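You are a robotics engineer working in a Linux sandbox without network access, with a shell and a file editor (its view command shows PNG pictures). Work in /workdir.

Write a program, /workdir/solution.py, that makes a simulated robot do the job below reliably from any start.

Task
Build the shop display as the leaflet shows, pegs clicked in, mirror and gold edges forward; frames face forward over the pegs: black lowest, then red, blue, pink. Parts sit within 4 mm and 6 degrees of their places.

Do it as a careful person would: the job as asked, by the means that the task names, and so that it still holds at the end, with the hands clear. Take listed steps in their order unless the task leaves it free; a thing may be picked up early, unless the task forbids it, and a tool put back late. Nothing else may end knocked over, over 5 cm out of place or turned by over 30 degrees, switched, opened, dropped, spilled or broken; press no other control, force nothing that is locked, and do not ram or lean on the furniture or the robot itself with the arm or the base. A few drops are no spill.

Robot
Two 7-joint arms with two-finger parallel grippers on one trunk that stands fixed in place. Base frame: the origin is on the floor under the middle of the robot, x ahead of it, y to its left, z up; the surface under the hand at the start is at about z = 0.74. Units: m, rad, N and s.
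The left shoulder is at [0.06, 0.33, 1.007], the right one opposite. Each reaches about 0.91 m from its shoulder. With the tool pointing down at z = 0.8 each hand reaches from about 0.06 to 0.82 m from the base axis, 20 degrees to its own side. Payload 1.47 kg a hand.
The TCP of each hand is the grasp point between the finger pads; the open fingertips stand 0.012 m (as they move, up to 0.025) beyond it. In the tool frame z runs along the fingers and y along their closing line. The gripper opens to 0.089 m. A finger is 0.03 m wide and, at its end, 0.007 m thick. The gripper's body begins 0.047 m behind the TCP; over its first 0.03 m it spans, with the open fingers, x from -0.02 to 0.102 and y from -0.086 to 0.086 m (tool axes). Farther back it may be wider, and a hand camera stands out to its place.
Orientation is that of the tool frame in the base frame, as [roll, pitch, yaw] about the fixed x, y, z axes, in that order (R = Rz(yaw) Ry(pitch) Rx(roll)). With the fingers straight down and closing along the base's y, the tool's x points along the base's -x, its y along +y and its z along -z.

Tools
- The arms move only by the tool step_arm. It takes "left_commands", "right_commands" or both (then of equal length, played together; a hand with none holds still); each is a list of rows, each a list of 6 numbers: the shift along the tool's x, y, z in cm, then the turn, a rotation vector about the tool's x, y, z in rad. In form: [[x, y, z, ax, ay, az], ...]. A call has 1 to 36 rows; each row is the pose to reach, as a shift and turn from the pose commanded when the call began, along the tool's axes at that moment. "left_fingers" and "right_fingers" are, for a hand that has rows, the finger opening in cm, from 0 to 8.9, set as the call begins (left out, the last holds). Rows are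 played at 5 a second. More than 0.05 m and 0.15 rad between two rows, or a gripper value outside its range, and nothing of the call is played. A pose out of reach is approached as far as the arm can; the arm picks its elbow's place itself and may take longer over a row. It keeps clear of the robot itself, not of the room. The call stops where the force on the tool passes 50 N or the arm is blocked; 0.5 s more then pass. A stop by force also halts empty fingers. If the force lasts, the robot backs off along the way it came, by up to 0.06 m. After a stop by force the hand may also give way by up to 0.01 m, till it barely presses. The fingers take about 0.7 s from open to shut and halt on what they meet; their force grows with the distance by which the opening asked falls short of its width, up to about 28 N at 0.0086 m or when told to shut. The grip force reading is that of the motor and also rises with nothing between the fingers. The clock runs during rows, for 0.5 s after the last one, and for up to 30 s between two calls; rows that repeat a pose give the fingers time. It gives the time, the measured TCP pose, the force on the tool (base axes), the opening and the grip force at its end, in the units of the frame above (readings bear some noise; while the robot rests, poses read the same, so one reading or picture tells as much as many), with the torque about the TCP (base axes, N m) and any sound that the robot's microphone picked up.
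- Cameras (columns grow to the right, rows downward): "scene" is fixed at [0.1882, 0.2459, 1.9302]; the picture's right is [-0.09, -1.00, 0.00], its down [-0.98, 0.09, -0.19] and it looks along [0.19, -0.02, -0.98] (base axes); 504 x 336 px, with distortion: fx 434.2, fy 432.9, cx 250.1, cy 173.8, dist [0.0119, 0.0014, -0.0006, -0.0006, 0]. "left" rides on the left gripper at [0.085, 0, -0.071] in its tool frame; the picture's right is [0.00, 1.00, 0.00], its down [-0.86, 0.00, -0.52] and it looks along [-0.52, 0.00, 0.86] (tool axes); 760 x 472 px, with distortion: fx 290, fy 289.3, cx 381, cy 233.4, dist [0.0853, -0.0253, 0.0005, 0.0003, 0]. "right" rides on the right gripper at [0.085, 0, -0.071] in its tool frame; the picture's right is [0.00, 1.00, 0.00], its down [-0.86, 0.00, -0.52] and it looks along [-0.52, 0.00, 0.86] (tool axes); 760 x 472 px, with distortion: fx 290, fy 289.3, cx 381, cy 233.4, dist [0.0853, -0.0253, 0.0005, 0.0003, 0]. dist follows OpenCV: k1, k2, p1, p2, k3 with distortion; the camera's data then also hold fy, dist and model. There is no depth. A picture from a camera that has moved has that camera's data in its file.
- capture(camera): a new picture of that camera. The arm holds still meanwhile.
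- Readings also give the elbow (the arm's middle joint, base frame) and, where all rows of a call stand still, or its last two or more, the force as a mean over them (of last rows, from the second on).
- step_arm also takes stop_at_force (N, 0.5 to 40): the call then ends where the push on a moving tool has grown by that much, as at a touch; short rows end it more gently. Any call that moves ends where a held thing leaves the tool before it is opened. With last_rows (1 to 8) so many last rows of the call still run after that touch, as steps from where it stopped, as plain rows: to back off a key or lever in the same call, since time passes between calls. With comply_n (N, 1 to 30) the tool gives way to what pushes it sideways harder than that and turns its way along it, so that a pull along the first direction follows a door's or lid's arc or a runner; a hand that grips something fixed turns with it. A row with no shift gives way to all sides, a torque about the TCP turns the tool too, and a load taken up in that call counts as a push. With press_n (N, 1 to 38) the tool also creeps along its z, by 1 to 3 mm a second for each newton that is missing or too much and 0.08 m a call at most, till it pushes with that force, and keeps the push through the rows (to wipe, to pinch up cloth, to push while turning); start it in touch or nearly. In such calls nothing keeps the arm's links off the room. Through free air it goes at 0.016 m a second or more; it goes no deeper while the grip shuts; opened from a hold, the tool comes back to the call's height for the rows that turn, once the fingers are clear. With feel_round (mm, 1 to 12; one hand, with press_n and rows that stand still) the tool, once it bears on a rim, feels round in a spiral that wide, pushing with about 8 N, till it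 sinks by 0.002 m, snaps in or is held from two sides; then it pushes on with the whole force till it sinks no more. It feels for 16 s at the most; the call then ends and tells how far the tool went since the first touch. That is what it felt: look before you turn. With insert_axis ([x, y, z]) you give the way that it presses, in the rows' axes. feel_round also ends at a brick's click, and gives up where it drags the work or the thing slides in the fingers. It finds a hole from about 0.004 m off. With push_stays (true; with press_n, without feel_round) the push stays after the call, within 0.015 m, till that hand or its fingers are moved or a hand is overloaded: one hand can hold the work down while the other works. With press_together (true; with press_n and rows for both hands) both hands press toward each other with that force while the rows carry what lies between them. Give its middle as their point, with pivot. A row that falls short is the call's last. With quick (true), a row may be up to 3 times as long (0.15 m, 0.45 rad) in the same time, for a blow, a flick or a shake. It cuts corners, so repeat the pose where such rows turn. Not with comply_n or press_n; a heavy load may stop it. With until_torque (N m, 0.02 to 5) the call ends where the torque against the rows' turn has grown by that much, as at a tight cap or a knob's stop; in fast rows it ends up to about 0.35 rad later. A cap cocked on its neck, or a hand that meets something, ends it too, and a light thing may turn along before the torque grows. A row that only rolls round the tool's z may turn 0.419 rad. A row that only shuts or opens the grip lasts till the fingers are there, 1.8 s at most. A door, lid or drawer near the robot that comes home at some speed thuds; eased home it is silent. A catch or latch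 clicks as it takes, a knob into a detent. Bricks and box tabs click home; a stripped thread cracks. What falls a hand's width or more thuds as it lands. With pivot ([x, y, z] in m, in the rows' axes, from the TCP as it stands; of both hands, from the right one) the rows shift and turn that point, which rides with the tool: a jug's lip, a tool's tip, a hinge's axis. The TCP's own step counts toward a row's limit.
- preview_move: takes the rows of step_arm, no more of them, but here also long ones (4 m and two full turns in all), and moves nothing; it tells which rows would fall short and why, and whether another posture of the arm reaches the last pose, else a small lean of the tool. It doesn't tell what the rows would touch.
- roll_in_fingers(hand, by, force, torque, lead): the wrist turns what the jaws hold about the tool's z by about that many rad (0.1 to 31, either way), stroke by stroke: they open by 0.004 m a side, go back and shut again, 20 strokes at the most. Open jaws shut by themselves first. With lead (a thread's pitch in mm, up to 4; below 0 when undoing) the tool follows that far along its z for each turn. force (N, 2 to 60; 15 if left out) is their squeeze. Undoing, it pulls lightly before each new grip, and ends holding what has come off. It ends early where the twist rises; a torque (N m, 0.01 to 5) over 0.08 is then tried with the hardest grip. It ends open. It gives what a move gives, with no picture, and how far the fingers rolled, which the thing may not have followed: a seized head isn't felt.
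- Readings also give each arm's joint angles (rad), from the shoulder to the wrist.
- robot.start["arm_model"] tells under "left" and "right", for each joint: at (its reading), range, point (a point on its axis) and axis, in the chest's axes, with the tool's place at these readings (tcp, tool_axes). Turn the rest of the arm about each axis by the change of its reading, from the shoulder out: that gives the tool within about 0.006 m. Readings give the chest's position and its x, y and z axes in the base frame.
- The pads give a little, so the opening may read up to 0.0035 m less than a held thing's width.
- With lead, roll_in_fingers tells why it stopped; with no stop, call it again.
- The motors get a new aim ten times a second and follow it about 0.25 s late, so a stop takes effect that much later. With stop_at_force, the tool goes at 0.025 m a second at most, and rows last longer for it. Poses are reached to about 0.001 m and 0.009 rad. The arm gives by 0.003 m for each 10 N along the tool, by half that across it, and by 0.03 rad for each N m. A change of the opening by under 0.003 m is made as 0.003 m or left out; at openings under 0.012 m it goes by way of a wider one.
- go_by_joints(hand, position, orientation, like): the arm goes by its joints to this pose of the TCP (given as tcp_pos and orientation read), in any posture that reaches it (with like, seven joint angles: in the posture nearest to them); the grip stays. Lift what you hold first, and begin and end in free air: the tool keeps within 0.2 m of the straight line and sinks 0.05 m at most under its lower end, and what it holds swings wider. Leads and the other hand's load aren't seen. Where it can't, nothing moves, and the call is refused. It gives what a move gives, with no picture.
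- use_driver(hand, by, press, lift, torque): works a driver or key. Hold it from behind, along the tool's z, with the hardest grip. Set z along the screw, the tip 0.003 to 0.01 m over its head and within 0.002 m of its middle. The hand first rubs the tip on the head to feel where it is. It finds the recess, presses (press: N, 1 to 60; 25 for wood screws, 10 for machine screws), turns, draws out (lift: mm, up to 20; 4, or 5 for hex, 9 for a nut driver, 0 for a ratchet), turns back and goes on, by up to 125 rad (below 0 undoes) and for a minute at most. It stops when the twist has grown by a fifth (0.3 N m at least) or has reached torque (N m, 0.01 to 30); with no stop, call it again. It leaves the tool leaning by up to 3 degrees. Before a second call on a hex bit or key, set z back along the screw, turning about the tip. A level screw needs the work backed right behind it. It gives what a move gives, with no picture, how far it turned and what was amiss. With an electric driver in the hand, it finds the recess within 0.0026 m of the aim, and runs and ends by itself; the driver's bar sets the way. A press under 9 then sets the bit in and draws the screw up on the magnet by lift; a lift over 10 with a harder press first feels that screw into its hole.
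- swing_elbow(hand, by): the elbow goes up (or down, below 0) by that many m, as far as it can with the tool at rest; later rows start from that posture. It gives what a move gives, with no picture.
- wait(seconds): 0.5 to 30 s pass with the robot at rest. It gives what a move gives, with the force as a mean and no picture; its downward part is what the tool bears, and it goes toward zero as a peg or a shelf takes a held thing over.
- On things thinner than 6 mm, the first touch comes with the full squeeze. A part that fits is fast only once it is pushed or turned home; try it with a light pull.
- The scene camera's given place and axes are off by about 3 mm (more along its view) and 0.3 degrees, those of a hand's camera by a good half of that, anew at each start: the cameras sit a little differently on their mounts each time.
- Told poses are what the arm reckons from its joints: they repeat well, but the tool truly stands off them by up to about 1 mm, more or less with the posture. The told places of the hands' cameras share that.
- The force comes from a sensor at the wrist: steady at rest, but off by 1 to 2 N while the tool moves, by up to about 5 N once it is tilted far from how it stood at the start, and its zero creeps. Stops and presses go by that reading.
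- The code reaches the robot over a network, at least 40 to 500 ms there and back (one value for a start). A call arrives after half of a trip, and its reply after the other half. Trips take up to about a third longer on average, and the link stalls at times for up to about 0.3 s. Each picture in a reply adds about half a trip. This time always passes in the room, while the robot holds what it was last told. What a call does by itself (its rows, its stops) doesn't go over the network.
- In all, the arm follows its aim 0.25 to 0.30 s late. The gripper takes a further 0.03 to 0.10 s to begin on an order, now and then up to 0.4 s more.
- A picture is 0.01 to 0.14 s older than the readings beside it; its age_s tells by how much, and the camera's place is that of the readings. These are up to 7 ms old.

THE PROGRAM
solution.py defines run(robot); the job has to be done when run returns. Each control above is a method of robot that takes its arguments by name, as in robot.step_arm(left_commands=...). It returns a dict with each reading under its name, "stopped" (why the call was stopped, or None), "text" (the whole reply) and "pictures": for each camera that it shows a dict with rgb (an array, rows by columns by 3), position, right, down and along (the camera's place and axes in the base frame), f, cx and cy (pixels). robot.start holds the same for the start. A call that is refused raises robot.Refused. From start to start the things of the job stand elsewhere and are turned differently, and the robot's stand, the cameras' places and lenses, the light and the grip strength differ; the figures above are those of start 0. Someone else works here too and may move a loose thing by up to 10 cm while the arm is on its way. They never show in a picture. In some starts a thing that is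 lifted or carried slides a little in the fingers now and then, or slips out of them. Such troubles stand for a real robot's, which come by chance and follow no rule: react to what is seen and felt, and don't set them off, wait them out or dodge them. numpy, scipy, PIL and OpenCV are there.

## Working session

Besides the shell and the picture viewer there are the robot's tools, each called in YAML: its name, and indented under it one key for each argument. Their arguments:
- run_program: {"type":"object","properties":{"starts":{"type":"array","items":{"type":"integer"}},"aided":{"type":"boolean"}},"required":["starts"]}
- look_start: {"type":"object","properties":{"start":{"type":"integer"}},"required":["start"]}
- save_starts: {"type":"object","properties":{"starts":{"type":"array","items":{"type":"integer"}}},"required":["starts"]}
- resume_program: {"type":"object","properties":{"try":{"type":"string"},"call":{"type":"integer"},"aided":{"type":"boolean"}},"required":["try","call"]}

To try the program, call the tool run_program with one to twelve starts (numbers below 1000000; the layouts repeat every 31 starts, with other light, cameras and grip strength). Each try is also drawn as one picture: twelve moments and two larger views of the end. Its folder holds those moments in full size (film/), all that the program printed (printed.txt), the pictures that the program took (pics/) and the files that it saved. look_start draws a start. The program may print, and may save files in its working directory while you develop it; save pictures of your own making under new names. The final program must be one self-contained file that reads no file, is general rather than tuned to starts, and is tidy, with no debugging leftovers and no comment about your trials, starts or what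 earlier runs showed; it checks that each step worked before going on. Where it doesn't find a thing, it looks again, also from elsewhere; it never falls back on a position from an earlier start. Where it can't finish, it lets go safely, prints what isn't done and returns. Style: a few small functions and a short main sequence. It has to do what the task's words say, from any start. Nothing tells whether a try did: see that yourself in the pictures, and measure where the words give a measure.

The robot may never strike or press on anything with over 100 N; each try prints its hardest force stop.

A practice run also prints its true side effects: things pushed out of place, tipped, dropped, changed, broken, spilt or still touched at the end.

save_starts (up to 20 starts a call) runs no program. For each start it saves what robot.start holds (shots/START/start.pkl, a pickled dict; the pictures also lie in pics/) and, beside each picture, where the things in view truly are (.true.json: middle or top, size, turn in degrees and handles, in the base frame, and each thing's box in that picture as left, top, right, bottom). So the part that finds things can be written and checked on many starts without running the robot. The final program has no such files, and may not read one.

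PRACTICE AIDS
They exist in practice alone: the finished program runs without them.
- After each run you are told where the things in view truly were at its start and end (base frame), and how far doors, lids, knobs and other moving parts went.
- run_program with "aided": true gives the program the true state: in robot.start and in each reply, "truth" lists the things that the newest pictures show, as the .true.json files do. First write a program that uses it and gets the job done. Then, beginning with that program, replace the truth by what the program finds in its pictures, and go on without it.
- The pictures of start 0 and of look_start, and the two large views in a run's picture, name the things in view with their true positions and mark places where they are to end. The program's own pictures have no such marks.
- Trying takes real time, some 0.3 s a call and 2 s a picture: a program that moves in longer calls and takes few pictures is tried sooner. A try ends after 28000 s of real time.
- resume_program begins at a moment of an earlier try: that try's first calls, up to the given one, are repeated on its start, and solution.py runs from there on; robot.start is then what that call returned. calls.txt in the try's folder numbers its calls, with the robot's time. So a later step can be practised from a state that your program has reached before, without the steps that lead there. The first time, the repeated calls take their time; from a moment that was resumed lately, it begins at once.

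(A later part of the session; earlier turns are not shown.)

```bash
cd /workdir && for s in 30 6; do echo == $s; grep -v "^look\|^survey\|^jump" runs/010_start$s/log.txt | cut -c1-200 | head -48; done
```

```text
== 30
 left t=24.9 err [ 0.4  0.7 -0.1] rot [-0.  0. -1.] F [-0.2  0.   0.1] w 0.0195 []
 left t=27.2 err [ 0.5 -0.2  0.6] rot [-1. -2. -1.] F [-0.1  0.2  0.1] w 0.0195 []
at left t=29.4 err [ 0.5 -0.1 -0.4] rot [-0.  0. -1.] F [-0.2 -0.1  0.1] w 0.0195 []
grip left 0.0 0.0052 26.9 [0.  0.7 0.3] []
 left t=33.8 err [ 0.2 -0.1 -1. ] rot [-0.  0. -1.] F [-0.2  0.  -1. ] w 0.0052 []
 left t=42.6 err [ 0.   0.2 -0.4] rot [ 1. -2. -4.] F [-0.1  0.  -0.9] w 0.0052 []
 left t=44.5 err [ 0.2 -0.3 -0.6] rot [-1.  0. -2.] F [-0.1 -0.1 -0.6] w 0.0052 []
fix left t=45.4 err [ 0.1 -0.4 -0.5] rot [-1.  0. -5.] F [-0.2 -0.2 -0.9] w 0.0052 []
   -> [-0.2 -0.2  0.1] [-1.  0. -4.]
fix left t=46.4 err [-0.1 -0.6 -0.8] rot [-2.  0. -0.] F [-0.1 -0.2 -1. ] w 0.0052 []
   -> [-0.2 -0.2 -0.3] [-1.  0.  5.]
fix left t=47.4 err [ 0.8 -0.2 -0.6] rot [-1.  0. -2.] F [-0.2 -0.2 -1. ] w 0.0052 []
   -> [0.8 0.4 0.3] [ 0. -0. -2.]
comply left t=50.5 err [-2.9 -0.3  8.6] rot [  1. -16.   0.] F [-3.2  1.2 13. ] w 0.0047 []
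feel {'press_n': 12, 'feel_round': 3} 3.4 [-0.5  0.8 -0.5] [-0.5  0.  -0.7] ['the left tool went since the first touch: [0.0024, 0.001, -0.0063]', 'stopped in row 5 (left hand): it sank and bears agai
grip left 0.02 0.02 0.1 [-0.1 -0.1  0.1] []
 left t=57.2 err [ 0.5 -0.2 -0.3] rot [-3. -3.  2.] F [-0.2 -0.1 -0.1] w 0.02 []
 left t=59.0 err [ 0.5  0.4 -0.5] rot [-3. -3.  2.] F [-0.3 -0.2  0. ] w 0.02 []
 left t=60.5 err [ 0.6  0.6 -0.4] rot [-3. -4. -1.] F [0.  0.1 0.3] w 0.02 []
 left t=69.3 err [ 0.5  0.  -0.4] rot [-2.  0. -1.] F [-0.1 -0.2  0.1] w 0.02 []
 left t=70.8 err [ 0.2  0.3 -1. ] rot [ 1. -0. -1.] F [ 0.1 -0.2  0.2] w 0.02 []
at left t=72.7 err [ 0.6 -0.3 -0.4] rot [ 1. -0. -1.] F [-0.1  0.   0. ] w 0.02 []
grip left 0.0 0.0047 26.4 [-0.4 -0.5  0.3] []
 left t=76.7 err [ 0.  -0.3 -0.5] rot [-0.  0. -1.] F [ 0.1 -0.3 -1.1] w 0.0047 []
== 6
 left t=19.0 err [-0.2  0.5 -0.5] rot [0. 5. 3.] F [0.4 0.2 0. ] w 0.0201 []
 left t=20.3 err [ 0.2 -0.4  0.3] rot [0. 5. 3.] F [0.3 0.  0.1] w 0.0201 []
at left t=22.0 err [0.2 0.1 0.1] rot [0. 3. 3.] F [0.3 0.1 0. ] w 0.0201 []
grip left 0.0 0.0048 27.3 [-0.6 -0.5  0. ] []
 left t=25.6 err [0.5 0.3 0. ] rot [ 2. -0.  1.] F [ 0.5 -0.3 -1.1] w 0.0048 []
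 left t=28.2 err [ 0.3  1.2 -0.1] rot [4. 0. 2.] F [ 0.2 -0.3 -0.9] w 0.0048 []
 left t=29.9 err [ 0.2  0.4 -0.1] rot [4. 0. 1.] F [ 0.2 -0.2 -1. ] w 0.0048 []
fix left t=30.8 err [-0.1  0.6 -0.1] rot [7. 0. 1.] F [ 0.1 -0.5 -1.2] w 0.0048 []
   -> [-0.3  0.2 -0. ] [4. 0. 1.]
fix left t=31.7 err [-0.5  0.7 -0.3] rot [-1.  0.  1.] F [ 0.1  0.  -0.9] w 0.0048 []
   -> [-0.4  0.1 -0.2] [-9.  0. -0.]
fix left t=32.6 err [-0.1  0.1  0.1] rot [2. 2. 1.] F [ 0.1 -0.1 -1.1] w 0.0048 []
   -> [ 0.4 -0.6  0.5] [4. 2. 1.]
insert left t=34.6 err [-0.1 -0.7 14.7] rot [4. 2. 1.] F [-0.4  0.1  0. ] w 0.0048 ['stopped in row 5 (left hand): the force on the tool changed by as much as was asked; the c']
feel {'press_n': 12, 'feel_round': 3} 3.2 [-1.5 -0.2  0.3] [0.5 0.4 0.9] ['the left tool went since the first touch: [-0.0011, 0.0004, -0.01]', 'stopped in row 5 (left hand): it sank and bears again, 
grip left 0.02 0.0201 0.1 [0.3 0.2 0.1] []
 left t=40.7 err [-0.2  0.9  0.6] rot [-4.  2. -2.] F [-0.2  0.3 -0.5] w 0.0201 []
 left t=42.5 err [-0.3  0.6  0.2] rot [-4.  2. -2.] F [0.3 0.2 0.1] w 0.0201 []
 left t=44.0 err [0.  0.  0.1] rot [-7.  2. -4.] F [-0.1 -0.4  0.1] w 0.0201 []
 left t=52.9 err [-0.3  0.7 -0.3] rot [ 1. -2.  0.] F [ 0.2 -0.3  0.2] w 0.0201 []
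 left t=54.2 err [-0.4  0.9  0.1] rot [ 1. -2.  0.] F [0.5 0.2 0.1] w 0.0201 []
at left t=56.0 err [-0.5  0.8 -0.6] rot [ 1. -2.  0.] F [-0.1 -0.2 -0.3] w 0.0201 []
grip left 0.0 0.0048 27.3 [ 0.3 -0.4  0.1] []
 left t=59.6 err [-0.6 -0.4 -0.7] rot [ 4. -1.  0.] F [ 0.3  0.  -1.4] w 0.0048 []
 left t=68.2 err [0.  0.3 0.7] rot [-2.  2.  6.] F [ 0.2  0.2 -0.9] w 0.0048 []
 left t=70.0 err [-0.3  0.4  0.1] rot [-1.  4.  6.] F [ 0.3 -0.2 -1.3] w 0.0048 []
fix left t=70.8 err [-0.2  0.1  0.1] rot [4. 2. 3.] F [ 0.4 -0.3 -1. ] w 0.0048 []
   -> [ 0.1 -0.3 -0. ] [ 5. -2. -3.]
fix left t=71.7 err [-0.2 -0.  -0.3] rot [-3. -1. -1.] F [ 0.3 -0.2 -1.2] w 0.0048 []
   -> [ 0.  -0.1 -0.4] [-7. -3. -4.]
fix left t=72.7 err [-0.1 -0.1  0. ] rot [ 3. -3. -4.] F [ 0.1  0.1 -1. ] w 0.0048 []
   -> [ 0.1 -0.1  0.4] [ 6. -2. -4.]
insert left t=74.7 err [ 0.  -0.3 13.7] rot [ 6. -2. -4.] F [-0.5  0.2 -0.2] w 0.0048 ['stopped in row 6 (left hand): the force on the tool changed by as much as was asked; the c']
feel {'press_n': 12, 'feel_round': 3} 3.2 [-1.3 -0.6 -0.4] [1.7 0.1 0.1] ['the left tool went since the first touch: [-0.001, -0.0001, -0.0097]', 'stopped in row 5 (left hand): it sank and bears again
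grip left 0.02 0.0201 0.1 [0.5 0.1 0. ] []
 left t=80.7 err [-0.1  0.6 -0.3] rot [-2. -0.  2.] F [-0.1 -0.2 -0.2] w 0.0201 []
 left t=82.4 err [-0.3  0.1  0. ] rot [1. 2. 1.] F [-0.1  0.1 -0.4] w 0.0201 []
 left t=83.7 err [ 0.3  0.5 -0.1] rot [-1.  5. -2.] F [ 0.1 -0.5 -0.2] w 0.0201 []
 left t=86.6 err [-0.1  0.9 -0.3] rot [-1. -3.  2.] F [ 1.4 -1.2 -0.7] w 0.0887 []
 left t=89.9 err [-0.   0.3 -0.5] rot [-1. -5.  2.] F [ 1.  -1.4 -0.9] w 0.0887 []
 left t=91.3 err [-0.1  0.2  0. ] rot [-1. -3.  2.] F [ 1.3 -1.  -0.9] w 0.0887 []
 left t=92.4 err [-0.1  1.  -0.5] rot [-0. -2.  3.] F [ 0.9 -1.  -0.8] w 0.0887 []
 left t=94.9 err [-0.2  0.6 -0.1] rot [-0. -2.  3.] F [ 1.4 -1.2 -0.6] w 0.0887 []
```

```bash
cd /workdir && for s in 0 28; do echo == $s; sed -n '/^down/,$p' runs/010_start$s/log.txt | grep "^look" | cut -c1-200 | head -6; grep -B3 "^down" runs/010_start$s/log.txt | cut -c1-200; done; sed -n 1,60p dev/lib1.py | cut -c1-200; cat dev/t8.py
```

```text
== 0
look left [0.4297 0.6112 0.7908] [([0.43, 0.612, 0.764], 52.0, 1), ([0.344, 0.31, 0.746], -173.0, 90), ([0.344, 0.178, 0.746], 53.0, 90)]
look left [0.4308 0.6122 0.7898] [([0.431, 0.612, 0.764], 53.0, 3), ([0.344, 0.31, 0.746], -173.0, 90), ([0.344, 0.178, 0.746], 53.0, 90)]
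look left [0.4311 0.6129 0.7821] [([0.431, 0.612, 0.763], 54.0, 0), ([0.344, 0.31, 0.746], -173.0, 90), ([0.344, 0.178, 0.746], 53.0, 90)]
look left [0.4313 0.6131 0.7821] [([0.431, 0.613, 0.763], 54.0, 0), ([0.344, 0.31, 0.746], -173.0, 90), ([0.344, 0.178, 0.746], 53.0, 90)]
look left [0.4315 0.6131 0.7821] [([0.431, 0.613, 0.763], 54.0, 0), ([0.344, 0.31, 0.746], -173.0, 90), ([0.344, 0.178, 0.746], 53.0, 90)]
look left [0.4257 0.6084 0.7892] [([0.428, 0.614, 0.763], 53.0, 0), ([0.344, 0.31, 0.746], -173.0, 90), ([0.344, 0.178, 0.746], 53.0, 90)]
 left t=48.1 err [-0.1  0.4  0.2] rot [-1. -1.  3.] F [ 0.3  0.1 -0.3] w 0.0127 []
 left t=49.1 err [-0.3  0.3 -0.2] rot [-0. -1.  3.] F [0.2 0.  0. ] w 0.0127 []
look left [0.4283 0.6109 0.7997] [([0.429, 0.611, 0.773], 52.0, 1), ([0.344, 0.31, 0.746], -173.0, 90), ([0.344, 0.178, 0.746], 53.0, 90)]
down left t=51.6 err [1.1 0.6 8.8] rot [-1. -1.  3.] F [0.2 0.2 0.4] w 0.0127 ['stopped in row 9 (left hand): the force on the tool changed by as much as was asked; the c']
== 28
look left [0.4346 0.5642 0.79  ] [([0.435, 0.564, 0.764], 79.0, 1), ([0.321, 0.087, 0.746], 12.0, 90)]
look left [0.4359 0.5651 0.7845] [([0.436, 0.565, 0.763], 79.0, 0), ([0.321, 0.087, 0.746], 12.0, 90)]
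look left [0.4341 0.5631 0.7863] [([0.434, 0.563, 0.765], 79.0, 0), ([0.321, 0.087, 0.746], 12.0, 90)]
look left [0.4328 0.5618 0.8063] [([0.434, 0.562, 0.763], 79.0, 0), ([0.321, 0.087, 0.746], 12.0, 90)]
look left [0.4326 0.562  0.8268] [([0.436, 0.564, 0.763], 79.0, 0), ([0.321, 0.087, 0.746], 12.0, 90)]
look left [0.4025 0.546  0.8224] [([0.436, 0.564, 0.763], 79.0, 0), ([0.321, 0.087, 0.746], 12.0, 90)]
 left t=48.8 err [-0.9  0.2 -0.3] rot [-1. -1.  3.] F [0.1 0.  0.3] w 0.0127 []
 left t=49.8 err [-0.3  0.1 -0.1] rot [-1. -1.  1.] F [0.2 0.  0.1] w 0.0127 []
look left [0.4334 0.5632 0.7998] [([0.434, 0.564, 0.774], 79.0, 1), ([0.321, 0.087, 0.746], 12.0, 90)]
down left t=52.3 err [0.9 1.1 8. ] rot [-1. -1.  1.] F [0.1 0.1 0.3] w 0.0127 ['stopped in row 9 (left hand): the force on the tool changed by as much as was asked; the c']
import numpy as np, cv2, math, os, pickle
from scipy.spatial.transform import Rotation as Rot

DOWN = np.diag([-1.0, 1.0, -1.0])
CAM_AT = np.array([0.085, 0, -0.071])
def rz(a): return Rot.from_euler('z', a).as_matrix()
def ry(a): return Rot.from_euler('y', a).as_matrix()
def rx(a): return Rot.from_euler('x', a).as_matrix()

class Arm:
    def __init__(self, bot, side):
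        self.bot, self.side = bot, side
        self.sync()
    def sync(self): self.ap, self.aR = self.p, self.R
    @property
    def p(self): return np.array(self.bot.last[self.side + '_tcp_pos'])
    @property
    def R(self): return Rot.from_euler('xyz', self.bot.last[self.side + '_orientation']).as_matrix()
    @property
    def force(self): return np.array(self.bot.last[self.side + '_force'])
    @property
    def width(self): return self.bot.last[self.side + '_gripper_width']
    @property
    def q(self): return np.array(self.bot.last[self.side + '_joint angles'])
    def rows(self, p, R, step=0.04, turn=0.13):
        d = self.aR.T @ (np.array(p) - self.ap); w = Rot.from_matrix(self.aR.T @ R).as_rotvec()
        n = max(1, math.ceil(max(np.linalg.norm(d) / step, np.linalg.norm(w) / turn)))
        return [list(map(float, np.r_[d * 100, w] * k / n)) for k in range(1, n + 1)]
    def step(self, rows, fingers=None, **kw):
        kw[self.side + '_commands'] = rows
        if fingers is not None: kw[self.side + '_fingers'] = fingers * 100
        r = self.bot.call('step_arm', **kw)
        if r['stopped'] or 'press_n' in kw or 'out of reach' in r['text']: self.sync()
        else: self.ap, self.aR = self.ap + self.aR @ np.array(rows[-1][:3]) / 100, self.aR @ Rot.from_rotvec(rows[-1][3:]).as_matrix()
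        return r
    def move(self, p, R=None, fingers=None, step=0.04, turn=0.13, **kw):
        R = self.aR if R is None else R
        while True:
            rows = self.rows(p, R, step, turn)
            r = self.step(rows[:36], fingers, **kw)
            if len(rows) <= 36 or r['stopped']: return r
    def grip(self, w, n=4):
        return self.step([[0.0] * 6] * n, w)
    def look(self):
        return self.bot.robot.capture(camera=self.side)['pictures'][self.side]

class Bot:
    def __init__(self, robot):
        self.robot, self.last = robot, robot.start
        self.left, self.right = Arm(self, 'left'), Arm(self, 'right')
    def call(self, name, **kw):
        r = getattr(self.robot, name)(**kw)
        self.last = {**self.last, **r}
        return r

def cam_pose(target, dist, tilt, yaw=0.0):
    """tool pose whose camera looks at target; tilt = angle of view from the vertical"""
    R = rz(yaw) @ ry(-(tilt - 0.5455)) @ DOWN
    along = R @ np.array([-0.519, 0, 0.855])
    return np.array(target) - dist * along - R @ CAM_AT, R

import os
def run(robot):
    np.set_printoptions(precision=2, suppress=True, linewidth=200)
    LOG = open('log.txt', 'w'); s = int(os.getcwd().split('start')[-1]); rng = np.random.default_rng(s)
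    arms = [Arm(robot, 'left'), Arm(robot, 'right')]; A, B = arms[s % 2], arms[1 - s % 2]
    world = joined([box('grey', (200, 1200), 1200, (0, 900)), box('grey', (-300, 1200), 1200, (0, 745)), box('grey', (720, 1200), (0, 700), (0, 1030))])
    B.play(B.route(B.home, world))
    r = {"clock": 0}
    for k in range(22):
        while True:
            tilt = rng.choice([0, 0, 0.4, 0.8, 1.1]); az = rng.uniform(-2, 2)
            g = pose([rng.uniform(0.3, 0.8), A.sign * rng.uniform(-0.1, 0.6), rng.uniform(0.95, 1.0)], tilt * np.array([np.sin(az), -np.cos(az), 0])) @ pose(turn=math.pi * Y) @ pose(turn=rng.uniform(-3.14, 3.14) * Z)
            q, ok = A.chain.solve(g[None])
            if not ok[0] or (k % 3 == 2 and abs(q[0, 6]) < 2.7): continue
            if clearance(np.hstack([moved(A.hand(), g[None]), A.chain.links(q)]), world)[0] < 0.02: continue
            p = A.route(g, joined([world, B.boxes()]))
            if p is not None: break
        near = A.joints[None]
        for t in p: near = A.chain.solve(t[None], near)[0]
        t0 = r['clock']
        try: r = A.play(p)
        except robot.Refused as e: print('refused', e, file=LOG, flush=True); continue
        print(k, g[:3, 3], g[:3, 2], len(p), round(r['clock'] - t0, 1), np.array(offset(A.pose, g)) * 1000, r['stopped'], [l[:150] for l in r['text'].split('\n') if not l.startswith(('left_', 'right_', 'chest', 'clock'))], '\n   pull', q[0], '\n   near', near[0], '\n   true', A.joints, file=LOG, flush=True)
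```

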